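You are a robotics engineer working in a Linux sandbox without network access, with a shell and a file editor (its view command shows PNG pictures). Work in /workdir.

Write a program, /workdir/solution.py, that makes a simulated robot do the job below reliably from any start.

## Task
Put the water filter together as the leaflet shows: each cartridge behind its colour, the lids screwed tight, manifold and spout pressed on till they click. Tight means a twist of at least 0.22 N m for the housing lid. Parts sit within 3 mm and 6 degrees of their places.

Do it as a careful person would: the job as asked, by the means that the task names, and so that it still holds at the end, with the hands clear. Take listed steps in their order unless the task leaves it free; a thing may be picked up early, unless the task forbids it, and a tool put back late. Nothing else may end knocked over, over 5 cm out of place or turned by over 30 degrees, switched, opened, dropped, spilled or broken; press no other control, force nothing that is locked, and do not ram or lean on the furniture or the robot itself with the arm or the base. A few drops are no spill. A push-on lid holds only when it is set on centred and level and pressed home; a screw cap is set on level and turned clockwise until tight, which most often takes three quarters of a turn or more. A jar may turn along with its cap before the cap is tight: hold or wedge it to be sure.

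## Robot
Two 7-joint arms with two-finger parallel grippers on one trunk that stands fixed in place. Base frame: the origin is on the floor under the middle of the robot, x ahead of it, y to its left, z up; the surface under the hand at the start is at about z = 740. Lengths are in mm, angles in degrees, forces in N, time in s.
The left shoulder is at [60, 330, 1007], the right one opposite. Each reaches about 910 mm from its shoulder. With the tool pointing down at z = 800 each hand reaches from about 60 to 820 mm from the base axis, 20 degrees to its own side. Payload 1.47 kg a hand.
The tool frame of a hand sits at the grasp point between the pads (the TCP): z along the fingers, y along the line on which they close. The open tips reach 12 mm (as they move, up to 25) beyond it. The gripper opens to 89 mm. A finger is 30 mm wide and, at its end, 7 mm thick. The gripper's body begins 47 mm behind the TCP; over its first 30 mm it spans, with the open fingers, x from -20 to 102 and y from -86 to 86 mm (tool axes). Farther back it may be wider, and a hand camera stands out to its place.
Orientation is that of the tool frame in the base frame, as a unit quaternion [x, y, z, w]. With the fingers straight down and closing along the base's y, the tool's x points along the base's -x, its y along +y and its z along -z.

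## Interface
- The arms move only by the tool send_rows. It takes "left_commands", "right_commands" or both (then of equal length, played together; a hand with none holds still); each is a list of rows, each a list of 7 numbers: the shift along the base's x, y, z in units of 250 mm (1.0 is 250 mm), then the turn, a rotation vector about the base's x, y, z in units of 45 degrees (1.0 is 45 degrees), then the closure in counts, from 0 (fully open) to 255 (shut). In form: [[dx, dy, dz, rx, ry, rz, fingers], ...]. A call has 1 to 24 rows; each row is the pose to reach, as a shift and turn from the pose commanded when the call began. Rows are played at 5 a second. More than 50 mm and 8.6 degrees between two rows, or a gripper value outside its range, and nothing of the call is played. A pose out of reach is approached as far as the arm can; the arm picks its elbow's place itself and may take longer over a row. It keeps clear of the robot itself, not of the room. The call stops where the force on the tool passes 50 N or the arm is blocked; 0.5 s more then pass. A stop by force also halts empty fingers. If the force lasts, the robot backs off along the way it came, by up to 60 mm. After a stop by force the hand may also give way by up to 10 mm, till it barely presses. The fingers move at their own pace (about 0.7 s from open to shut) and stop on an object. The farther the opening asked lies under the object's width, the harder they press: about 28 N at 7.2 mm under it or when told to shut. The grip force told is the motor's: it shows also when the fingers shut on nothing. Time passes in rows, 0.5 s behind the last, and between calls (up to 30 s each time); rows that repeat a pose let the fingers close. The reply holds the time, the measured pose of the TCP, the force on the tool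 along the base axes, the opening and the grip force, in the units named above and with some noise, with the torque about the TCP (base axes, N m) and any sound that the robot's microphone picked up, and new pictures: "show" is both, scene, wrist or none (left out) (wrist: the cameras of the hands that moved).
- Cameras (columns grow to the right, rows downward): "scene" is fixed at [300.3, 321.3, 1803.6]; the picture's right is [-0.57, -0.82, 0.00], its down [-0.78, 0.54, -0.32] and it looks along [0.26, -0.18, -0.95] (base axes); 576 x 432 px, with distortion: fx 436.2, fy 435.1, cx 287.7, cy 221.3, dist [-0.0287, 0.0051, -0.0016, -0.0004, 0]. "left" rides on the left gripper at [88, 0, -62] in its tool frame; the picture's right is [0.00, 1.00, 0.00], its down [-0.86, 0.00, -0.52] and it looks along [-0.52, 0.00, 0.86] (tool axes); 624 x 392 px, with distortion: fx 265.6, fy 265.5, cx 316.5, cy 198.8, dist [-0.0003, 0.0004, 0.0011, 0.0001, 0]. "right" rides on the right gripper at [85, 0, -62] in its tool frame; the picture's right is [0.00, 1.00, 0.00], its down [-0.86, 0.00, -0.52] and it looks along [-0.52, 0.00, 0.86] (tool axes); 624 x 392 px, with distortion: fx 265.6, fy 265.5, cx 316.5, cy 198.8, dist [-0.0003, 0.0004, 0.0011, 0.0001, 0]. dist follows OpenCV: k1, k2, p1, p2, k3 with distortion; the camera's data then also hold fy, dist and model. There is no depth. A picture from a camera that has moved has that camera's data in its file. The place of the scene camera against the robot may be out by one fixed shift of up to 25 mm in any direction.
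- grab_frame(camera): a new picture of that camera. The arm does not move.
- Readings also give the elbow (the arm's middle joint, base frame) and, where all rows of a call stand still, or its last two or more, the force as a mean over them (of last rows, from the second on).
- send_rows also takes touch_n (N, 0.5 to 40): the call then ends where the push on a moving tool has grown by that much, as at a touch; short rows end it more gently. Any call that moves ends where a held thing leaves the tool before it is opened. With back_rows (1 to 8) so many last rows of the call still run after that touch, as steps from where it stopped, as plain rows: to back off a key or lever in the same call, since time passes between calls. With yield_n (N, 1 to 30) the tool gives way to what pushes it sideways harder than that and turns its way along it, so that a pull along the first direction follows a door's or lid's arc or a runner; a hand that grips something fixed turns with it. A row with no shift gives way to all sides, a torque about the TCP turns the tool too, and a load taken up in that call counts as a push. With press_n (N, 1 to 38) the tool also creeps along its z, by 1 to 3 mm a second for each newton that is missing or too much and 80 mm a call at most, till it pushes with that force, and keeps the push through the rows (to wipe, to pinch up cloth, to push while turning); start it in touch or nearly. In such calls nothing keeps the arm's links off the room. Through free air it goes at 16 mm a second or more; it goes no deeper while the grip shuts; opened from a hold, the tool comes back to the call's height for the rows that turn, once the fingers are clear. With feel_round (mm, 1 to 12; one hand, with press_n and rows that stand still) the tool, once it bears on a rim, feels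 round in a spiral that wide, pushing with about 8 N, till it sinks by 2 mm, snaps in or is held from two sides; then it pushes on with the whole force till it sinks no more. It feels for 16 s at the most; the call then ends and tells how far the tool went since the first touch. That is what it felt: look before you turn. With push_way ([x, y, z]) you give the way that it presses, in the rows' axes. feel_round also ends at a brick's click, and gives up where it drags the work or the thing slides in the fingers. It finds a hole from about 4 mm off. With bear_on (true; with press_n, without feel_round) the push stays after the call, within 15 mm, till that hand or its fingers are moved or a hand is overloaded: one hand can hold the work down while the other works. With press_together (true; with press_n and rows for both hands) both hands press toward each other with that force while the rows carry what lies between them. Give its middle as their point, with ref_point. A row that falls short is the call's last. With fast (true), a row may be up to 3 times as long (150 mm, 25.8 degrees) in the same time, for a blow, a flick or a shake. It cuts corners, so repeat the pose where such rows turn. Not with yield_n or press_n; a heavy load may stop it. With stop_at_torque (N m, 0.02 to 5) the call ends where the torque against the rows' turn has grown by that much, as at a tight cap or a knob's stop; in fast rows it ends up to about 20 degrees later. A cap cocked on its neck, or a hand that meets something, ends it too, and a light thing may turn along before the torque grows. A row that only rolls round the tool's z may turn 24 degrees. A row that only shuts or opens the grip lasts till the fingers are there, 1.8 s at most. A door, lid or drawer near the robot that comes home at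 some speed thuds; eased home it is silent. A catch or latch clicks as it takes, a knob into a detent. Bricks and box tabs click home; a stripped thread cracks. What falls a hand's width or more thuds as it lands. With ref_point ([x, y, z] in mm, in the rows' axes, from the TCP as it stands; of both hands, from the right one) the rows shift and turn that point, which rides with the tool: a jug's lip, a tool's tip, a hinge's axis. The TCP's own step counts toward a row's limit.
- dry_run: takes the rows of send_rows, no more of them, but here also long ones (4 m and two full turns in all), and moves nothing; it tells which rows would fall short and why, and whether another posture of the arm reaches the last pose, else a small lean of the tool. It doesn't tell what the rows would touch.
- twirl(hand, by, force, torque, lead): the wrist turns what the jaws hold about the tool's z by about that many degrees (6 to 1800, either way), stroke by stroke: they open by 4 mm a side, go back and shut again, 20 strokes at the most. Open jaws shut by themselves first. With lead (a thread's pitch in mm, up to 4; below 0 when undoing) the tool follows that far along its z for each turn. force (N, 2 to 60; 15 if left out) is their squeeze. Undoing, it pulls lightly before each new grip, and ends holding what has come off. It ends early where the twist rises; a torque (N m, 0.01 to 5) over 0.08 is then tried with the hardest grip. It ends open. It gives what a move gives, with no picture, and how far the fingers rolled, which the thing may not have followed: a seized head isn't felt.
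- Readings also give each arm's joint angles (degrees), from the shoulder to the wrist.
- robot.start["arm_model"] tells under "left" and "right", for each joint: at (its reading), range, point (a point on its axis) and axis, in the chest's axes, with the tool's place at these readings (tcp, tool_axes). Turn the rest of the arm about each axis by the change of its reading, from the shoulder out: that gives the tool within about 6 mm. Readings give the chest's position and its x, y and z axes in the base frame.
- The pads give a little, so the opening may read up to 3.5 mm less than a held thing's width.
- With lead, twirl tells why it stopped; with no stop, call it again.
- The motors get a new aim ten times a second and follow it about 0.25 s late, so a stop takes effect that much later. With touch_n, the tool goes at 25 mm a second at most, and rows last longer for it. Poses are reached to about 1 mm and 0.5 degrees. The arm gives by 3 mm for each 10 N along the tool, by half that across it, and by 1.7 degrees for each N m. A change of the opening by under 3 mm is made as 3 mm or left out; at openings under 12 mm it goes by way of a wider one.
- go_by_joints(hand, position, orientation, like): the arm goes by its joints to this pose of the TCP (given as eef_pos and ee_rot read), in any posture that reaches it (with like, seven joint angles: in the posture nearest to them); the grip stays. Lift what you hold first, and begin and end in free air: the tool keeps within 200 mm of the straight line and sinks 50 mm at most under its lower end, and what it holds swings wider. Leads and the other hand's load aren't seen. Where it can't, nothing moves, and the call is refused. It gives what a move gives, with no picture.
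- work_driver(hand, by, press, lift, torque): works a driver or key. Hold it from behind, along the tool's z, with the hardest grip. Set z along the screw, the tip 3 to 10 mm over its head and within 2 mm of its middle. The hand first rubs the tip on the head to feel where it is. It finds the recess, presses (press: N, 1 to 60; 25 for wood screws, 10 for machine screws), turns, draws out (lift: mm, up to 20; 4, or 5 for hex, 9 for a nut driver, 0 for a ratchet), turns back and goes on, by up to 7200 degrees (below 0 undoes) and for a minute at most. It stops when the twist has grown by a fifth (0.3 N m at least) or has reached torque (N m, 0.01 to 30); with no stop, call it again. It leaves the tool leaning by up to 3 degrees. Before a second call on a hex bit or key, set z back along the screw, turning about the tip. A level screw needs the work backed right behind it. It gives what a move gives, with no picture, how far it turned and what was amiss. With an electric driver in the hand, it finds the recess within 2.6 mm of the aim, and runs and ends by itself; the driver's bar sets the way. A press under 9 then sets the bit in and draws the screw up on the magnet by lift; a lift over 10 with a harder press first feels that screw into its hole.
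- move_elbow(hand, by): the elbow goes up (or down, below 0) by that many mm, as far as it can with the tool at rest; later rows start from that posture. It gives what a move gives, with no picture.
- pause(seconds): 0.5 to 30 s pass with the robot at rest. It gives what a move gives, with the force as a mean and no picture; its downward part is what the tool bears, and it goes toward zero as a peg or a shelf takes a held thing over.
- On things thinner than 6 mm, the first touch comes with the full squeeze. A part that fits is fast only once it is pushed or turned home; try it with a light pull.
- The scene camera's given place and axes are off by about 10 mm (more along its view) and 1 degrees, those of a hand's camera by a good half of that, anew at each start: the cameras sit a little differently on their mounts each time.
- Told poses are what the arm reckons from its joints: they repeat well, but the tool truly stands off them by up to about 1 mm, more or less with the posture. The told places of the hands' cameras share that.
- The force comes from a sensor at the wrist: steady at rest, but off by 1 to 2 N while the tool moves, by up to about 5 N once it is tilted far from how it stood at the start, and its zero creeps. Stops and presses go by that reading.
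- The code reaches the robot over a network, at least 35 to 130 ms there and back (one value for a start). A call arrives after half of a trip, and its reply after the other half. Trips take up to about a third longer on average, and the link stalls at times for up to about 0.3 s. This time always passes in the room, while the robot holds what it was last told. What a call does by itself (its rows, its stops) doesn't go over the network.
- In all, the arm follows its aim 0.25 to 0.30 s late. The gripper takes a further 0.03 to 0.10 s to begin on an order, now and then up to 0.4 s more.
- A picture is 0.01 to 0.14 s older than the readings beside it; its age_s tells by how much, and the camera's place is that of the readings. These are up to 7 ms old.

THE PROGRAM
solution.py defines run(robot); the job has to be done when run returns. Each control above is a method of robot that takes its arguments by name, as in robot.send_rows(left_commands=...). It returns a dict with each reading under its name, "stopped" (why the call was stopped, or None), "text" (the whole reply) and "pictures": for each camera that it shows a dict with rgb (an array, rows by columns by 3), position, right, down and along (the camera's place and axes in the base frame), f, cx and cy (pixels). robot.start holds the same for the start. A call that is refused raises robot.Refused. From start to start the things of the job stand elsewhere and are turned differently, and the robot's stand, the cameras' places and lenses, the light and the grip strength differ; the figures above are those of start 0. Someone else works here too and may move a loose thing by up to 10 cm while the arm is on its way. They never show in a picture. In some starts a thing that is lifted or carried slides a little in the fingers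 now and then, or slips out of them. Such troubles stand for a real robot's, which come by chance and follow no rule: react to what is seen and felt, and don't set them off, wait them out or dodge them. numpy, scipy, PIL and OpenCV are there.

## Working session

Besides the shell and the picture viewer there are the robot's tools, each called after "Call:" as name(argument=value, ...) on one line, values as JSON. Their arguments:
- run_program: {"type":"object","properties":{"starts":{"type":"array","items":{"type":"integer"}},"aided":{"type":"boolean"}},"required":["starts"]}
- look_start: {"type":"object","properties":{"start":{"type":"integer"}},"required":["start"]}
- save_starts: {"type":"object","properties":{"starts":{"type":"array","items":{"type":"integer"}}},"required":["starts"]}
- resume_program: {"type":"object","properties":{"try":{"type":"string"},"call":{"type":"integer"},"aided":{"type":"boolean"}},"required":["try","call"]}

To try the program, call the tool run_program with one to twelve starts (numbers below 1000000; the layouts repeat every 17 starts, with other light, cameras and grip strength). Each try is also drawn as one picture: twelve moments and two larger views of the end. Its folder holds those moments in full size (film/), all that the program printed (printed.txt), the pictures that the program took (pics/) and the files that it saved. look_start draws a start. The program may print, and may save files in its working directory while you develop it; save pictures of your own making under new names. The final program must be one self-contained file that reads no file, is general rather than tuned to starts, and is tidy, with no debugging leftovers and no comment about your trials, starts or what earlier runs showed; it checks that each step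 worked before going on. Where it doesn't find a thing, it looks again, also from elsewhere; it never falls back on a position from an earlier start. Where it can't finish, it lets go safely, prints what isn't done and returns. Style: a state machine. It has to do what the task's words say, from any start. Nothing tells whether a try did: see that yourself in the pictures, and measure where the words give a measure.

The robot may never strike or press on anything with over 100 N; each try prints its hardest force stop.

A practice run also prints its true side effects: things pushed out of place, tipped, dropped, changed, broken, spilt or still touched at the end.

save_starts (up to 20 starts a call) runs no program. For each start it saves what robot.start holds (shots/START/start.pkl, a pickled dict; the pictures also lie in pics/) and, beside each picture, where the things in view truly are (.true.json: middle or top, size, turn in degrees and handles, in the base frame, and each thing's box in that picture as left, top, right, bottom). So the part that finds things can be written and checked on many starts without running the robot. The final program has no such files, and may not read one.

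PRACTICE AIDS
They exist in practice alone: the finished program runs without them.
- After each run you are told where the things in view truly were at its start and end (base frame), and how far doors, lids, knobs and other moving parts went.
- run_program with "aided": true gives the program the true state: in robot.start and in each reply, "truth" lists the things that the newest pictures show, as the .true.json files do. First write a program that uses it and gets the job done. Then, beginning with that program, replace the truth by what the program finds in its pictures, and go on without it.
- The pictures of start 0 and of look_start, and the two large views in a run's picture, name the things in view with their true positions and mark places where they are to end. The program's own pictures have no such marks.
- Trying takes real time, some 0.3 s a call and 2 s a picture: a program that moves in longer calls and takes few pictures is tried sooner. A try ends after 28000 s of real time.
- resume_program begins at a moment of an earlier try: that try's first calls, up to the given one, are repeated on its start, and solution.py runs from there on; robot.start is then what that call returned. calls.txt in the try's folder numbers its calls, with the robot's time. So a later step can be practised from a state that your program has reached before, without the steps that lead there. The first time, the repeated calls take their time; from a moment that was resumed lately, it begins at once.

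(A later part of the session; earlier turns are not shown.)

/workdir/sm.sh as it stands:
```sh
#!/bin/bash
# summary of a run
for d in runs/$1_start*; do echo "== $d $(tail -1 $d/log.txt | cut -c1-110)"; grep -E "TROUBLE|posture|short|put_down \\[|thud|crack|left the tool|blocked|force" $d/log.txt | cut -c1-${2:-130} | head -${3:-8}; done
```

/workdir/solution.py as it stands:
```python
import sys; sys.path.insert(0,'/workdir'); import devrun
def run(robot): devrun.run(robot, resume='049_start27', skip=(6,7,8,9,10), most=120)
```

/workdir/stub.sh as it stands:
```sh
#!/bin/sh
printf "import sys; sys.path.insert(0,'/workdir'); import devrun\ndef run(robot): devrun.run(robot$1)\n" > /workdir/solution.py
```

Call:
resume_program(try="049_start27", call=208, aided=true)

```text
start 27: the program ran to its end; ended at 513 s after 82 calls; force stops 0; side effects: none; picture: runs/053_start27/film.png
truly, at the start (base frame, mm): water filter base middle [476.0, 207.0, 817.0], turned -88.0 degrees; sediment cartridge middle [559.0, 484.0, 796.0], turned 111.0 degrees; sealing ring middle [558.0, 569.0, 748.0], turned 70.0 degrees; carbon cartridge middle [544.0, 412.0, 796.0], turned 139.0 degrees; sealing ring middle [391.0, 498.0, 754.0], turned -55.0 degrees; mineral cartridge middle [478.0, 735.0, 790.0], turned 116.0 degrees; sealing ring middle [630.0, 460.0, 754.0], turned 167.0 degrees; housing lid middle [410.0, -23.0, 772.0], turned -79.0 degrees; housing lid middle [390.0, -98.0, 772.0], turned -93.0 degrees; housing lid middle [385.0, -181.0, 772.0], turned -93.0 degrees; pipe manifold middle [479.0, -102.0, 767.0], turned -93.0 degrees; swivel spout middle [554.0, -102.0, 795.0], turned 177.0 degrees; cartridge tray middle [485.0, 510.0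, 748.0], turned -90.0 degrees; filter lid tray middle [465.0, -101.0, 758.0], turned -93.0 degrees; water filter leaflet middle [747.0, 183.0, 873.0], turned -88.0 degrees
truly, at the end (base frame, mm): water filter base middle [476.0, 207.0, 817.0], turned -88.0 degrees; sediment cartridge middle [481.0, 313.0, 820.0], turned 96.0 degrees; sealing ring middle [485.0, 227.0, 837.0], turned 32.0 degrees; carbon cartridge middle [485.0, 227.0, 820.0], turned 115.0 degrees; sealing ring middle [480.0, 313.0, 837.0], turned -113.0 degrees; mineral cartridge middle [488.0, 142.0, 820.0], turned 50.0 degrees; sealing ring middle [488.0, 142.0, 837.0], turned 146.0 degrees; housing lid middle [410.0, -23.0, 772.0], turned -79.0 degrees; housing lid middle [390.0, -98.0, 772.0], turned -93.0 degrees; housing lid middle [385.0, -181.0, 772.0], turned -93.0 degrees; pipe manifold middle [479.0, -102.0, 767.0], turned -93.0 degrees; swivel spout middle [554.0, -102.0, 795.0], turned 177.0 degrees; cartridge tray middle [488.0, 510.0, 748.0], turned -90.0 degrees
```

```bash
cd /workdir && cat runs/053_start27/log.txt | cut -c1-170 | head -70
```

```text
resume /workdir/runs/049_start27/j0208_find.pk 0.40000000000005304
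#0 0s find [sealing ring on housing 3]
   left [598.9 457.4 774.6] err [-0.1 -0.6  1.6] tilt 90.1/90
#8 368s pick [sealing ring on housing 3]
#8 368s drag [sealing ring on housing 3]
       9 [608.0, 460.3, 937.7] [0.9, -0.9, -0.1] 0.0 
       10 [602.1, 460.7, 973.9] [0.7, -0.8, -0.1] 0.0 
       11 [599.8, 460.6, 810.7] [0.5, -1.0, -0.1] 0.0 
       12 [599.7, 461.2, 777.3] [0.2, -0.9, 0.1] 0.0 stopped in row 20 (left hand): the force on the to
       13 [600.0, 461.2, 777.3] [0.1, -1.0, 0.1] 0.0 stopped in row 3 (left hand): the force on the too
       14 [552.5, 461.2, 769.6] [5.3, -0.9, 5.0] 0.0 
       15 [548.0, 460.9, 800.2] [0.4, -1.0, 0.1] 0.0 
#15 395s find [sealing ring on housing 3]
   TROUBLE it is not where it was seen left [574.2 457.6 972.9] 88.8
   > sealing ring on housing 3: it is not where it was seen
#23 413s recover [sealing ring on housing 3]
#25 417s find [sealing ring on housing 3]
   left [622.4 463.  758.5] err [ 0.4 -0.   0.5] tilt 0.0/0
#32 434s pick [sealing ring on housing 3]
   tool [605.5 479.8 780.4] lean [ 0. -0.  0.] twist 30 opening 8.5 held [  0.2 -23.5  21.9]
#49 459s align [sealing ring on housing 3]
   hold [ -0.7 -23.1  21.3] d [-0.9  0.4 -0.6] [ 0.5 -1.  -0.8] before err [ 0.5 -0.7 -0.4] tilt 0.1/0 after err [0.8 0.2 0.2] tilt 1.2/0 0.89
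   hold [ -0.6 -23.1  21.1] d [ 0.1  0.  -0.2] [-0.1  0.3  0.1] before err [ 0.9 -0.5  0.4] tilt 0.2/1 after err [ 0.7 -0.5  0.6] tilt 0.5/1 0.96
#57 469s set_on [sealing ring on housing 3]
   foot [0.9 0.4 0.7]
#61 475s check [sealing ring on housing 3]
   q 0.84 off [ 1.3  0.5 10.4] err [ 0.8 -1.2  0.9] tilt 20.7/21 high 164
#65 480s level_ring [sealing ring on housing 3]
#76 499s check [sealing ring on housing 3]
   q 0.76 off [ 0.7 -1.1  0.5] err [ 0.1 -0.7  1. ] tilt 1.4/0 high 346
#81 509s finish [sealing ring on housing 3]
   > The water filter is put together.
```

```bash
cd /workdir && for r in 031 032 033 035 049; do echo $r $(ls -d runs/${r}_start* 2>/dev/null | wc -l) $(grep -l "slipped" runs/${r}_start*/log.txt 2>/dev/null | sed 's/.*start//; s/.log.txt//' | tr '\n' ' '); done; grep -h "> .*slipped" runs/03[1-5]*/log.txt runs/049*/log.txt | sort | uniq -c; ./stub.sh ""; rm -rf tmp/src_049; cp -r src tmp/src_054
```

```text
031 1
032 1
033 10 15
035 8
049 10 19 25 26 28
      1    > black cartridge on housing 2: it slipped out of the fingers
      2    > lid on housing 3: it slipped out of the fingers
      1    > sealing ring on housing 3: it slipped out of the fingers
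      2    > spout: it slipped out of the fingers
```

Call:
run_program(starts=[29,30,31,32,33,34,35,42,44,36,45,38], aided=true)

```text
start 29: the program ran to its end; ended at 919 s after 457 calls; force stops 0; side effects: none; picture: runs/054_start29/film.png
truly, at the start (base frame, mm): water filter base middle [561.0, 95.0, 817.0], turned -90.0 degrees; sediment cartridge middle [630.0, 441.0, 796.0], turned -7.0 degrees; sealing ring middle [730.0, 393.0, 742.0], turned 75.0 degrees; carbon cartridge middle [616.0, 312.0, 796.0], turned -92.0 degrees; sealing ring middle [428.0, 201.0, 742.0], turned -173.0 degrees; mineral cartridge middle [766.0, 473.0, 790.0], turned -174.0 degrees; sealing ring middle [456.0, 393.0, 753.0], turned -74.0 degrees; housing lid middle [526.0, -127.0, 772.0], turned -108.0 degrees; housing lid middle [521.0, -224.0, 772.0], turned 94.0 degrees; housing lid middle [520.0, -304.0, 772.0], turned 94.0 degrees; pipe manifold middle [592.0, -216.0, 767.0], turned -90.0 degrees; swivel spout middle [667.0, -211.0, 795.0], turned -179.0 degrees; filter lid tray middle [577.0, -216.0, 758.0], turned -90.0 degrees; cartridge tray middle [560.0, 397.0, 748.0], turned -92.0 degrees
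truly, at the end (base frame, mm): water filter base middle [560.0, 95.0, 817.0], turned -90.0 degrees; sediment cartridge middle [569.0, 199.0, 820.0], turned -37.0 degrees; sealing ring middle [569.0, 30.0, 837.0], turned 25.0 degrees; carbon cartridge middle [569.0, 114.0, 820.0], turned -113.0 degrees; sealing ring middle [569.0, 200.0, 837.0], turned -170.0 degrees; mineral cartridge middle [569.0, 31.0, 820.0], turned 140.0 degrees; sealing ring middle [569.0, 116.0, 837.0], turned -155.0 degrees; housing lid middle [568.0, 200.0, 866.0], turned 95.0 degrees; housing lid middle [569.0, 30.0, 866.0], turned 127.0 degrees; housing lid middle [569.0, 115.0, 866.0], turned -57.0 degrees; pipe manifold middle [569.0, 85.0, 902.0], turned -90.0 degrees; swivel spout middle [536.0, -31.0, 959.0], turned -89.0 degrees; cartridge tray middle [559.0, 397.0, 748.0], turned -92.0 degrees

start 30: the program ran to its end; ended at 946 s after 458 calls; force stops 2, the hardest at 50 N; side effects: none; picture: runs/054_start30/film.png
truly, at the start (base frame, mm): water filter base middle [591.0, 56.0, 817.0], turned -87.0 degrees; sediment cartridge middle [679.0, 361.0, 796.0], turned -93.0 degrees; sealing ring middle [606.0, 533.0, 742.0], turned -12.0 degrees; carbon cartridge middle [695.0, 277.0, 796.0], turned -90.0 degrees; sealing ring middle [804.0, 370.0, 742.0], turned 51.0 degrees; mineral cartridge middle [691.0, 471.0, 796.0], turned -98.0 degrees; sealing ring middle [712.0, 52.0, 742.0], turned 103.0 degrees; housing lid middle [533.0, -184.0, 772.0], turned -84.0 degrees; housing lid middle [542.0, -266.0, 772.0], turned -84.0 degrees; housing lid middle [550.0, -349.0, 772.0], turned -84.0 degrees; pipe manifold middle [631.0, -257.0, 767.0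], turned -84.0 degrees; swivel spout middle [705.0, -246.0, 795.0], turned -174.0 degrees; filter lid tray middle [616.0, -259.0, 758.0], turned -84.0 degrees; cartridge tray middle [635.0, 360.0, 748.0], turned -90.0 degrees
truly, at the end (base frame, mm): water filter base middle [586.0, 56.0, 817.0], turned -89.0 degrees; sediment cartridge middle [594.0, 160.0, 820.0], turned -118.0 degrees; sealing ring middle [593.0, 160.0, 837.0], turned -60.0 degrees; carbon cartridge middle [594.0, 75.0, 820.0], turned -122.0 degrees; sealing ring middle [597.0, -9.0, 837.0], turned -141.0 degrees; mineral cartridge middle [596.0, -8.0, 820.0], turned -127.0 degrees; sealing ring middle [595.0, 75.0, 837.0], turned -5.0 degrees; housing lid middle [593.0, 161.0, 866.0], turned 57.0 degrees; housing lid middle [595.0, 76.0, 866.0], turned 126.0 degrees; housing lid middle [597.0, -9.0, 866.0], turned 108.0 degrees; pipe manifold middle [595.0, 46.0, 902.0], turned -89.0 degrees; swivel spout middle [564.0, -69.0, 959.0], turned -90.0 degrees

start 31: the program ran to its end; ended at 900 s after 452 calls; force stops 0; side effects: none; picture: runs/054_start31/film.png
truly, at the start (base frame, mm): water filter base middle [526.0, 10.0, 817.0], turned -88.0 degrees; sediment cartridge middle [577.0, 308.0, 796.0], turned 31.0 degrees; sealing ring middle [390.0, 373.0, 754.0], turned 84.0 degrees; carbon cartridge middle [595.0, 227.0, 796.0], turned -90.0 degrees; sealing ring middle [469.0, 356.0, 755.0], turned -157.0 degrees; mineral cartridge middle [526.0, 527.0, 790.0], turned -96.0 degrees; sealing ring middle [390.0, 134.0, 742.0], turned 137.0 degrees; housing lid middle [450.0, -222.0, 772.0], turned -95.0 degrees; housing lid middle [443.0, -305.0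, 772.0], turned -95.0 degrees; housing lid middle [450.0, -392.0, 772.0], turned 81.0 degrees; pipe manifold middle [533.0, -312.0, 767.0], turned -95.0 degrees; swivel spout middle [608.0, -314.0, 795.0], turned 176.0 degrees; filter lid tray middle [518.0, -311.0, 758.0], turned -95.0 degrees; cartridge tray middle [535.0, 310.0, 748.0], turned -90.0 degrees
truly, at the end (base frame, mm): water filter base middle [526.0, 10.0, 817.0], turned -88.0 degrees; sediment cartridge middle [532.0, 115.0, 820.0], turned 14.0 degrees; sealing ring middle [535.0, 30.0, 837.0], turned -94.0 degrees; carbon cartridge middle [534.0, 30.0, 820.0], turned -119.0 degrees; sealing ring middle [536.0, -55.0, 837.0], turned 105.0 degrees; mineral cartridge middle [537.0, -55.0, 820.0], turned -152.0 degrees; housing lid middle [537.0, -55.0, 866.0], turned 92.0 degrees; housing lid middle [532.0, 115.0, 866.0], turned 120.0 degrees; housing lid middle [534.0, 30.0, 866.0], turned -53.0 degrees; pipe manifold middle [535.0, 0.0, 902.0], turned -89.0 degrees; swivel spout middle [505.0, -116.0, 959.0], turned -89.0 degrees; filter lid tray middle [516.0, -310.0, 758.0], turned -95.0 degrees; cartridge tray middle [535.0, 310.0, 748.0], turned -90.0 degrees

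start 32: the program ran to its end; ended at 985 s after 454 calls; force stops 0; side effects: none; picture: runs/054_start32/film.png
truly, at the start (base frame, mm): water filter base middle [561.0, 197.0, 817.0], turned -93.0 degrees; sediment cartridge middle [627.0, 541.0, 796.0], turned -81.0 degrees; sealing ring middle [513.0, 658.0, 753.0], turned 134.0 degrees; carbon cartridge middle [629.0, 443.0, 796.0], turned 92.0 degrees; sealing ring middle [499.0, 500.0, 755.0], turned 13.0 degrees; mineral cartridge middle [645.0, 593.0, 796.0], turned -90.0 degrees; sealing ring middle [432.0, 353.0, 742.0], turned 158.0 degrees; housing lid middle [536.0, -13.0, 772.0], turned 121.0 degrees; housing lid middle [510.0, -110.0, 772.0], turned -90.0 degrees; housing lid middle [534.0, -198.0, 772.0], turned 127.0 degrees; pipe manifold middle [600.0, -110.0, 767.0], turned -90.0 degrees; swivel spout middle [675.0, -106.0, 795.0], turned -180.0 degrees; cartridge tray middle [585.0, 510.0, 748.0], turned -90.0 degrees; filter lid tray middle [585.0, -110.0, 758.0], turned -90.0 degrees
truly, at the end (base frame, mm): water filter base middle [558.0, 197.0, 817.0], turned -94.0 degrees; sediment cartridge middle [574.0, 301.0, 820.0], turned -114.0 degrees; sealing ring middle [563.0, 131.0, 837.0], turned 46.0 degrees; carbon cartridge middle [568.0, 217.0, 820.0], turned 68.0 degrees; sealing ring middle [569.0, 217.0, 837.0], turned -60.0 degrees; mineral cartridge middle [562.0, 133.0, 820.0], turned -146.0 degrees; sealing ring middle [574.0, 301.0, 837.0], turned 155.0 degrees; housing lid middle [575.0, 301.0, 866.0], turned -90.0 degrees; housing lid middle [569.0, 216.0, 866.0], turned 116.0 degrees; housing lid middle [563.0, 132.0, 866.0], turned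 -56.0 degrees; pipe manifold middle [567.0, 187.0, 902.0], turned -94.0 degrees; swivel spout middle [526.0, 74.0, 959.0], turned -93.0 degrees; cartridge tray middle [585.0, 510.0, 748.0], turned -90.0 degrees

start 33: the program ran to its end; ended at 966 s after 481 calls; force stops 0; side effects: none; picture: runs/054_start33/film.png
truly, at the start (base frame, mm): water filter base middle [497.0, 112.0, 817.0], turned -90.0 degrees; sediment cartridge middle [595.0, 410.0, 796.0], turned -90.0 degrees; sealing ring middle [490.0, 570.0, 751.0], turned -61.0 degrees; carbon cartridge middle [614.0, 305.0, 796.0], turned 123.0 degrees; sealing ring middle [444.0, 413.0, 754.0], turned -129.0 degrees; mineral cartridge middle [614.0, 461.0, 796.0], turned -96.0 degrees; sealing ring middle [623.0, 180.0, 742.0], turned 117.0 degrees; housing lid middle [455.0, -105.0, 772.0], turned -92.0 degrees; housing lid middle [453.0, -188.0, 772.0], turned -92.0 degrees; housing lid middle [451.0, -271.0, 772.0], turned -92.0 degrees; pipe manifold middle [543.0, -191.0, 767.0], turned -92.0 degrees; swivel spout middle [618.0, -189.0, 795.0], turned 179.0 degrees; cartridge tray middle [535.0, 410.0, 748.0], turned -90.0 degrees; filter lid tray middle [528.0, -190.0, 758.0], turned -92.0 degrees
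truly, at the end (base frame, mm): water filter base middle [497.0, 112.0, 817.0], turned -90.0 degrees; sediment cartridge middle [507.0, 216.0, 820.0], turned -135.0 degrees; sealing ring middle [506.0, 216.0, 837.0], turned -112.0 degrees; carbon cartridge middle [506.0, 132.0, 820.0], turned 104.0 degrees; sealing ring middle [505.0, 47.0, 837.0], turned -163.0 degrees; mineral cartridge middle [504.0, 47.0, 820.0], turned -134.0 degrees; sealing ring middle [506.0, 132.0, 837.0], turned 77.0 degrees; housing lid middle [505.0, 47.0, 866.0], turned 83.0 degrees; housing lid middle [506.0, 132.0, 866.0], turned 128.0 degrees; housing lid middle [507.0, 217.0, 866.0], turned 113.0 degrees; pipe manifold middle [506.0, 102.0, 902.0], turned -90.0 degrees; swivel spout middle [472.0, -14.0, 959.0], turned -90.0 degrees; cartridge tray middle [535.0, 410.0, 748.0], turned -90.0 degrees

start 34: the program ran to its end; ended at 1457 s after 595 calls; force stops 0; side effects: none; picture: runs/054_start34/film.png
truly, at the start (base frame, mm): water filter base middle [575.0, 155.0, 817.0], turned -92.0 degrees; sediment cartridge middle [714.0, 459.0, 796.0], turned 179.0 degrees; sealing ring middle [535.0, 516.0, 753.0], turned -47.0 degrees; carbon cartridge middle [695.0, 377.0, 796.0], turned -90.0 degrees; sealing ring middle [491.0, 352.0, 754.0], turned 102.0 degrees; mineral cartridge middle [698.0, 625.0, 790.0], turned -11.0 degrees; sealing ring middle [600.0, 359.0, 753.0], turned -48.0 degrees; housing lid middle [560.0, -77.0, 772.0], turned -90.0 degrees; housing lid middle [560.0, -160.0, 772.0], turned -90.0 degrees; housing lid middle [560.0, -243.0, 772.0], turned -90.0 degrees; pipe manifold middle [650.0, -160.0, 767.0], turned -90.0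 degrees; swivel spout middle [725.0, -156.0, 795.0], turned -180.0 degrees; cartridge tray middle [635.0, 460.0, 748.0], turned -90.0 degrees; filter lid tray middle [635.0, -160.0, 758.0], turned -90.0 degrees
truly, at the end (base frame, mm): water filter base middle [573.0, 155.0, 817.0], turned -92.0 degrees; sediment cartridge middle [586.0, 260.0, 820.0], turned 158.0 degrees; sealing ring middle [584.0, 174.0, 837.0], turned -112.0 degrees; carbon cartridge middle [583.0, 175.0, 820.0], turned -122.0 degrees; sealing ring middle [586.0, 260.0, 837.0], turned -49.0 degrees; mineral cartridge middle [579.0, 89.0, 820.0], turned -62.0 degrees; sealing ring middle [579.0, 90.0, 837.0], turned 50.0 degrees; housing lid middle [586.0, 259.0, 866.0], turned 85.0 degrees; housing lid middle [583.0, 175.0, 866.0], turned 47.0 degrees; housing lid middle [580.0, 90.0, 866.0], turned 111.0 degrees; pipe manifold middle [650.0, -161.0, 767.0], turned -90.0 degrees; swivel spout middle [725.0, -157.0, 795.0], turned -180.0 degrees; cartridge tray middle [635.0, 460.0, 748.0], turned -90.0 degrees

start 35: the program ran to its end; ended at 875 s after 429 calls; force stops 0; side effects: none; picture: runs/054_start35/film.png
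truly, at the start (base frame, mm): water filter base middle [570.0, -1.0, 817.0], turned -82.0 degrees; sediment cartridge middle [645.0, 310.0, 796.0], turned -90.0 degrees; sealing ring middle [442.0, 142.0, 742.0], turned 10.0 degrees; carbon cartridge middle [645.0, 227.0, 796.0], turned -90.0 degrees; sealing ring middle [714.0, 402.0, 758.0], turned -147.0 degrees; mineral cartridge middle [645.0, 393.0, 796.0], turned -90.0 degrees; sealing ring middle [617.0, 479.0, 742.0], turned 16.0 degrees; housing lid middle [483.0, -229.0, 772.0], turned -88.0 degrees; housing lid middle [486.0, -312.0, 772.0], turned -88.0 degrees; housing lid middle [489.0, -395.0, 772.0], turned -88.0 degrees; pipe manifold middle [576.0, -308.0, 767.0], turned -88.0 degrees; swivel spout middle [651.0, -301.0, 795.0], turned -178.0 degrees; cartridge tray middle [585.0, 310.0, 748.0], turned -90.0 degrees; filter lid tray middle [561.0, -309.0, 758.0], turned -88.0 degrees
truly, at the end (base frame, mm): water filter base middle [569.0, -1.0, 817.0], turned -81.0 degrees; sediment cartridge middle [562.0, 105.0, 820.0], turned -110.0 degrees; sealing ring middle [562.0, 105.0, 837.0], turned 12.0 degrees; carbon cartridge middle [575.0, 20.0, 820.0], turned -109.0 degrees; sealing ring middle [588.0, -65.0, 837.0], turned 138.0 degrees; mineral cartridge middle [588.0, -65.0, 820.0], turned -129.0 degrees; sealing ring middle [574.0, 20.0, 837.0], turned -14.0 degrees; housing lid middle [575.0, 20.0, 866.0], turned 100.0 degrees; housing lid middle [562.0, 104.0, 866.0], turned 140.0 degrees; housing lid middle [588.0, -64.0, 866.0], turned 121.0 degrees; pipe manifold middle [580.0, -10.0, 902.0], turned -81.0 degrees; swivel spout middle [564.0, -128.0, 959.0], turned -82.0 degrees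; filter lid tray middle [561.0, -309.0, 758.0], turned -88.0 degrees

start 42: the program ran to its end; ended at 673 s after 358 calls; force stops 0; side effects: none; picture: runs/054_start42/film.png
truly, at the start (base frame, mm): water filter base middle [631.0, 99.0, 817.0], turned -94.0 degrees; sediment cartridge middle [730.0, 445.0, 796.0], turned 35.0 degrees; sealing ring middle [845.0, 398.0, 751.0], turned 77.0 degrees; carbon cartridge middle [745.0, 327.0, 796.0], turned -90.0 degrees; sealing ring middle [829.0, 500.0, 754.0], turned -73.0 degrees; mineral cartridge middle [700.0, 640.0, 790.0], turned -36.0 degrees; sealing ring middle [717.0, 516.0, 754.0], turned 79.0 degrees; housing lid middle [588.0, -132.0, 772.0], turned -86.0 degrees; housing lid middle [594.0, -215.0, 772.0], turned -86.0 degrees; housing lid middle [599.0, -297.0, 772.0], turned -86.0 degrees; pipe manifold middle [683.0, -209.0, 767.0], turned -86.0 degrees; swivel spout middle [758.0, -200.0, 795.0], turned -176.0 degrees; cartridge tray middle [685.0, 410.0, 748.0], turned -90.0 degrees; filter lid tray middle [668.0, -210.0, 758.0], turned -86.0 degrees
truly, at the end (base frame, mm): water filter base middle [631.0, 99.0, 817.0], turned -94.0 degrees; sediment cartridge middle [647.0, 204.0, 820.0], turned 10.0 degrees; sealing ring middle [943.0, 438.0, 742.0], turned -22.0 degrees; carbon cartridge middle [641.0, 118.0, 820.0], turned -102.0 degrees; sealing ring middle [641.0, 117.0, 837.0], turned 150.0 degrees; mineral cartridge middle [636.0, 34.0, 820.0], turned -91.0 degrees; sealing ring middle [647.0, 204.0, 837.0], turned 30.0 degrees; housing lid middle [588.0, -132.0, 772.0], turned -86.0 degrees; housing lid middle [594.0, -215.0, 772.0], turned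 -86.0 degrees; housing lid middle [599.0, -297.0, 772.0], turned -86.0 degrees; pipe manifold middle [683.0, -209.0, 767.0], turned -86.0 degrees; swivel spout middle [758.0, -200.0, 795.0], turned -176.0 degrees

start 44: the program ran to its end; ended at 954 s after 457 calls; force stops 0; side effects: none; picture: runs/054_start44/film.png
truly, at the start (base frame, mm): water filter base middle [476.0, 207.0, 817.0], turned -88.0 degrees; sediment cartridge middle [559.0, 484.0, 796.0], turned 111.0 degrees; sealing ring middle [558.0, 569.0, 748.0], turned 70.0 degrees; carbon cartridge middle [544.0, 412.0, 796.0], turned 139.0 degrees; sealing ring middle [391.0, 498.0, 754.0], turned -55.0 degrees; mineral cartridge middle [478.0, 735.0, 790.0], turned 116.0 degrees; sealing ring middle [630.0, 460.0, 754.0], turned 167.0 degrees; housing lid middle [410.0, -23.0, 772.0], turned -79.0 degrees; housing lid middle [390.0, -98.0, 772.0], turned -93.0 degrees; housing lid middle [385.0, -181.0, 772.0], turned -93.0 degrees; pipe manifold middle [479.0, -102.0, 767.0], turned -93.0 degrees; swivel spout middle [554.0, -102.0, 795.0], turned 177.0 degrees; filter lid tray middle [465.0, -101.0, 758.0], turned -93.0 degrees; water filter leaflet middle [747.0, 183.0, 873.0], turned -88.0 degrees; cartridge tray middle [485.0, 510.0, 748.0], turned -90.0 degrees
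truly, at the end (base frame, mm): water filter base middle [475.0, 207.0, 817.0], turned -88.0 degrees; sediment cartridge middle [479.0, 312.0, 820.0], turned 90.0 degrees; sealing ring middle [480.0, 312.0, 837.0], turned 45.0 degrees; carbon cartridge middle [483.0, 226.0, 820.0], turned 114.0 degrees; sealing ring middle [483.0, 228.0, 837.0], turned -129.0 degrees; mineral cartridge middle [488.0, 142.0, 820.0], turned 52.0 degrees; sealing ring middle [486.0, 141.0, 837.0], turned 92.0 degrees; housing lid middle [480.0, 312.0, 866.0], turned 97.0 degrees; housing lid middle [487.0, 142.0, 866.0], turned 81.0 degrees; housing lid middle [484.0, 227.0, 866.0], turned 132.0 degrees; pipe manifold middle [485.0, 197.0, 902.0], turned -87.0 degrees; swivel spout middle [457.0, 80.0, 959.0], turned -86.0 degrees; cartridge tray middle [485.0, 510.0, 748.0], turned -90.0 degrees

start 36: the program ran to its end; ended at 1037 s after 524 calls; force stops 0; side effects: none; picture: runs/054_start36/film.png
truly, at the start (base frame, mm): water filter base middle [499.0, 55.0, 817.0], turned -91.0 degrees; sediment cartridge middle [595.0, 360.0, 796.0], turned -90.0 degrees; sealing ring middle [660.0, 496.0, 753.0], turned -169.0 degrees; carbon cartridge middle [605.0, 295.0, 796.0], turned 25.0 degrees; sealing ring middle [393.0, 414.0, 755.0], turned -104.0 degrees; mineral cartridge middle [595.0, 443.0, 796.0], turned -90.0 degrees; sealing ring middle [630.0, 213.0, 753.0], turned 170.0 degrees; housing lid middle [460.0, -177.0, 772.0], turned -90.0 degrees; housing lid middle [460.0, -260.0, 772.0], turned -90.0 degrees; housing lid middle [474.0, -354.0, 772.0], turned 149.0 degrees; pipe manifold middle [550.0, -260.0, 767.0], turned -90.0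 degrees; swivel spout middle [625.0, -256.0, 795.0], turned -180.0 degrees; cartridge tray middle [535.0, 360.0, 748.0], turned -90.0 degrees; filter lid tray middle [535.0, -260.0, 758.0], turned -90.0 degrees; water filter leaflet middle [798.0, 73.0, 873.0], turned -87.0 degrees
truly, at the end (base frame, mm): water filter base middle [499.0, 54.0, 817.0], turned -91.0 degrees; sediment cartridge middle [511.0, 159.0, 820.0], turned -127.0 degrees; sealing ring middle [507.0, -11.0, 837.0], turned -7.0 degrees; carbon cartridge middle [509.0, 73.0, 820.0], turned -8.0 degrees; sealing ring middle [511.0, 159.0, 837.0], turned 173.0 degrees; mineral cartridge middle [506.0, -10.0, 820.0], turned -142.0 degrees; sealing ring middle [509.0, 75.0, 837.0], turned 88.0 degrees; housing lid middle [507.0, -11.0, 866.0], turned 91.0 degrees; housing lid middle [511.0, 159.0, 866.0], turned -86.0 degrees; housing lid middle [509.0, 74.0, 866.0], turned -3.0 degrees; pipe manifold middle [508.0, 44.0, 902.0], turned -91.0 degrees; swivel spout middle [472.0, -71.0, 959.0], turned -91.0 degrees; cartridge tray middle [535.0, 360.0, 748.0], turned -90.0 degrees

start 45: the program ran to its end; ended at 918 s after 465 calls; force stops 0; side effects: none; picture: runs/054_start45/film.png
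truly, at the start (base frame, mm): water filter base middle [496.0, 101.0, 817.0], turned -97.0 degrees; sediment cartridge middle [580.0, 440.0, 796.0], turned -62.0 degrees; sealing ring middle [633.0, 223.0, 742.0], turned 26.0 degrees; carbon cartridge middle [600.0, 351.0, 796.0], turned -46.0 degrees; sealing ring middle [421.0, 437.0, 755.0], turned 91.0 degrees; mineral cartridge middle [466.0, 612.0, 790.0], turned -116.0 degrees; sealing ring middle [679.0, 538.0, 752.0], turned -128.0 degrees; housing lid middle [451.0, -131.0, 772.0], turned -90.0 degrees; housing lid middle [450.0, -214.0, 772.0], turned -90.0 degrees; housing lid middle [450.0, -297.0, 772.0], turned -90.0 degrees; pipe manifold middle [540.0, -214.0, 767.0], turned -90.0 degrees; swivel spout middle [615.0, -210.0, 795.0], turned -180.0 degrees; cartridge tray middle [535.0, 410.0, 748.0], turned -90.0 degrees; filter lid tray middle [525.0, -214.0, 758.0], turned -90.0 degrees; water filter leaflet middle [794.0, 108.0, 873.0], turned -87.0 degrees
truly, at the end (base frame, mm): water filter base middle [491.0, 101.0, 817.0], turned -96.0 degrees; carbon cartridge middle [502.0, 121.0, 820.0], turned -71.0 degrees; sealing ring middle [502.0, 121.0, 837.0], turned -69.0 degrees; mineral cartridge middle [494.0, 35.0, 820.0], turned 171.0 degrees; sealing ring middle [493.0, 36.0, 837.0], turned 158.0 degrees; housing lid middle [493.0, 36.0, 866.0], turned 83.0 degrees; housing lid middle [502.0, 120.0, 866.0], turned 125.0 degrees; housing lid middle [511.0, 205.0, 866.0], turned 125.0 degrees; pipe manifold middle [499.0, 90.0, 902.0], turned -96.0 degrees; swivel spout middle [454.0, -21.0, 959.0], turned -96.0 degrees; cartridge tray middle [535.0, 410.0, 748.0], turned -90.0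 degrees

start 38: the program ran to its end; ended at 1001 s after 465 calls; force stops 0; side effects: none; picture: runs/054_start38/film.png
truly, at the start (base frame, mm): water filter base middle [574.0, 50.0, 817.0], turned -97.0 degrees; sediment cartridge middle [629.0, 342.0, 796.0], turned -115.0 degrees; sealing ring middle [544.0, 525.0, 742.0], turned -15.0 degrees; carbon cartridge middle [642.0, 247.0, 796.0], turned 162.0 degrees; sealing ring middle [429.0, 348.0, 757.0], turned -29.0 degrees; mineral cartridge middle [630.0, 438.0, 796.0], turned -91.0 degrees; sealing ring middle [734.0, 340.0, 742.0], turned 173.0 degrees; housing lid middle [506.0, -179.0, 772.0], turned -91.0 degrees; housing lid middle [504.0, -262.0, 772.0], turned -91.0 degrees; housing lid middle [503.0, -345.0, 772.0], turned -91.0 degrees; pipe manifold middle [594.0, -264.0, 767.0], turned -91.0 degrees; swivel spout middle [669.0, -262.0, 795.0], turned 179.0 degrees; cartridge tray middle [568.0, 357.0, 748.0], turned -91.0 degrees; filter lid tray middle [579.0, -263.0, 758.0], turned -91.0 degrees
truly, at the end (base frame, mm): water filter base middle [566.0, 50.0, 817.0], turned -101.0 degrees; sediment cartridge middle [595.0, 152.0, 820.0], turned -136.0 degrees; sealing ring middle [594.0, 153.0, 837.0], turned -67.0 degrees; carbon cartridge middle [578.0, 69.0, 820.0], turned 132.0 degrees; sealing ring middle [562.0, -15.0, 837.0], turned -115.0 degrees; mineral cartridge middle [562.0, -15.0, 820.0], turned -142.0 degrees; sealing ring middle [578.0, 70.0, 837.0], turned 21.0 degrees; housing lid middle [594.0, 152.0, 866.0], turned 52.0 degrees; housing lid middle [579.0, 68.0, 866.0], turned 119.0 degrees; pipe manifold middle [573.0, 39.0, 902.0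], turned -101.0 degrees; cartridge tray middle [568.0, 357.0, 748.0], turned -91.0 degrees
```

```bash
cd /workdir && sed -i 's/TROUBLE|posture|short/TROUBLE|drag \\\\[|feel_in \\\\[|lift_off \\\\[|short/; s/|force"/|force on the tool pass"/' sm.sh; ./sm.sh 054
```

```text
== runs/054_start29    > The water filter is put together.
== runs/054_start30    > The water filter is put together.
   TROUBLE it is not where it was seen left [585.2 544.6 781.9] 88.5
   TROUBLE it is not where it was seen left [606.1 532.7 915.5] 88.5
   #181 send_rows stopped: stopped in row 11 (left hand): the force on the tool passed its limit at 50 N (the readings are from af
   TROUBLE the arm did not get through left [692.7  42.  792.8] 88.9
   #188 send_rows stopped: stopped in row 10 (left hand): the force on the tool passed its limit at 50 N (the readings are from af
   TROUBLE the arm did not get through left [690.8  40.6 802.9] 88.9
   TROUBLE something came up with it right [ 709.5 -277.6  850.6] 31.6
#444 922s feel_in [spout]
== runs/054_start31    > The water filter is put together.
#435 874s feel_in [spout]
== runs/054_start32    > The water filter is put together.
   TROUBLE it is not where it was seen left [535.4 -13.4 833.8] 88.8
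   TROUBLE it is not where it was seen left [536.4 -14.  973.7] 88.8
#372 840s drag [manifold]
#436 955s feel_in [spout]
== runs/054_start33    > The water filter is put together.
   TROUBLE it is not where it was seen right [ 450.5 -271.8  833.7] 88.9
   TROUBLE it is not where it was seen right [ 449.9 -271.1  974.4] 88.9
#463 931s feel_in [spout]
== runs/054_start34    > Not done: manifold, spout
   TROUBLE it is not where it was seen left [560.6 -78.5 833.2] 88.8
#390 878s drag [manifold]
#404 919s drag [manifold]
#416 954s drag [manifold]
#430 995s drag [manifold]
#444 1034s drag [manifold]
#458 1073s drag [manifold]
#472 1112s drag [manifold]
== runs/054_start35    > The water filter is put together.
== runs/054_start36    > The water filter is put together.
   #230 send_rows stopped: stopped in row 5 (left hand): the held thing left the tool; the commanded pose is now the measured one 
   TROUBLE it slipped out of the fingers left [621.1 385.8 813.7] 0.0
   #393 send_rows stopped: stopped in row 5 (right hand): the held thing left the tool; the commanded pose is now the measured one
   TROUBLE it slipped out of the fingers right [ 467.1 -154.7  894.3] 0.0
#458 937s lift_off [manifold]
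#509 1013s feel_in [spout]
== runs/054_start38    > The water filter is put together.
   TROUBLE it is not where it was seen right [ 504.1 -261.5  833.7] 88.4
   TROUBLE it is not where it was seen right [ 503.9 -261.3  974.2] 88.4
#448 972s feel_in [spout]
== runs/054_start42    > Not done: sealing ring on housing 3, lid on housing 1, lid on housing 2, lid on housing 3, manifold, spou
   TROUBLE it is not where it was seen left [844.6 372.9 801.9] 88.8
   TROUBLE it is not where it was seen left [755.8 390.  931.6] 88.8
#213 364s put_down [sealing ring on housing 2]
#272 455s drag [sealing ring on housing 3]
#285 490s drag [sealing ring on housing 3]
#300 529s drag [sealing ring on housing 3]
   TROUBLE there is no way to grip it left [767.2 418.2 876.2] 88.8
#307 545s drag [sealing ring on housing 3]
== runs/054_start44    > The water filter is put together.
   TROUBLE it is not where it was seen left [386.5 474.4 799.3] 88.8
#442 913s feel_in [spout]
== runs/054_start45    > The water filter is put together.
#451 894s feel_in [spout]
```

```bash
cd /workdir && ls && wc -l src/*.py && ./sm.sh 054
```

```text
__pycache__
ba.py
bm.py
build.py
collect.py
dev.py
devrun.py
dr.py
dr.sh
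ed.py
fallback_036.py
final.py
fit0.py
geo.py
lib0.py
lib1.py
log.txt
main0.py
pics
rs.py
runs
shots
show.py
sm.sh
solution.py
src
start0
stub.sh
t.py
t10.py
t11.py
t12.py
t13.py
t14.py
t15.py
t16.py
t2.py
t3.py
t4.py
t5.py
t6.py
t7.py
t8.py
t9.py
tmp
tr.py
  266 src/a_motion.py
  205 src/b_vision.py
   88 src/c_base.py
  494 src/d_parts.py
   58 src/e_plan.py
  805 src/f_job.py
 1916 total
== runs/054_start29    > The water filter is put together.
== runs/054_start30    > The water filter is put together.
   TROUBLE it is not where it was seen left [585.2 544.6 781.9] 88.5
   TROUBLE it is not where it was seen left [606.1 532.7 915.5] 88.5
   #181 send_rows stopped: stopped in row 11 (left hand): the force on the tool passed its limit at 50 N (the readings are from af
   TROUBLE the arm did not get through left [692.7  42.  792.8] 88.9
   #188 send_rows stopped: stopped in row 10 (left hand): the force on the tool passed its limit at 50 N (the readings are from af
   TROUBLE the arm did not get through left [690.8  40.6 802.9] 88.9
   TROUBLE something came up with it right [ 709.5 -277.6  850.6] 31.6
#444 922s feel_in [spout]
== runs/054_start31    > The water filter is put together.
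#435 874s feel_in [spout]
== runs/054_start32    > The water filter is put together.
   TROUBLE it is not where it was seen left [535.4 -13.4 833.8] 88.8
   TROUBLE it is not where it was seen left [536.4 -14.  973.7] 88.8
#372 840s drag [manifold]
#436 955s feel_in [spout]
== runs/054_start33    > The water filter is put together.
   TROUBLE it is not where it was seen right [ 450.5 -271.8  833.7] 88.9
   TROUBLE it is not where it was seen right [ 449.9 -271.1  974.4] 88.9
#463 931s feel_in [spout]
== runs/054_start34    > Not done: manifold, spout
   TROUBLE it is not where it was seen left [560.6 -78.5 833.2] 88.8
#390 878s drag [manifold]
#404 919s drag [manifold]
#416 954s drag [manifold]
#430 995s drag [manifold]
#444 1034s drag [manifold]
#458 1073s drag [manifold]
#472 1112s drag [manifold]
== runs/054_start35    > The water filter is put together.
== runs/054_start36    > The water filter is put together.
   #230 send_rows stopped: stopped in row 5 (left hand): the held thing left the tool; the commanded pose is now the measured one 
   TROUBLE it slipped out of the fingers left [621.1 385.8 813.7] 0.0
   #393 send_rows stopped: stopped in row 5 (right hand): the held thing left the tool; the commanded pose is now the measured one
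   TROUBLE it slipped out of the fingers right [ 467.1 -154.7  894.3] 0.0
#458 937s lift_off [manifold]
#509 1013s feel_in [spout]
== runs/054_start38    > The water filter is put together.
   TROUBLE it is not where it was seen right [ 504.1 -261.5  833.7] 88.4
   TROUBLE it is not where it was seen right [ 503.9 -261.3  974.2] 88.4
#448 972s feel_in [spout]
== runs/054_start42    > Not done: sealing ring on housing 3, lid on housing 1, lid on housing 2, lid on housing 3, manifold, spou
   TROUBLE it is not where it was seen left [844.6 372.9 801.9] 88.8
   TROUBLE it is not where it was seen left [755.8 390.  931.6] 88.8
#213 364s put_down [sealing ring on housing 2]
#272 455s drag [sealing ring on housing 3]
#285 490s drag [sealing ring on housing 3]
#300 529s drag [sealing ring on housing 3]
   TROUBLE there is no way to grip it left [767.2 418.2 876.2] 88.8
#307 545s drag [sealing ring on housing 3]
== runs/054_start44    > The water filter is put together.
   TROUBLE it is not where it was seen left [386.5 474.4 799.3] 88.8
#442 913s feel_in [spout]
== runs/054_start45    > The water filter is put together.
#451 894s feel_in [spout]
```

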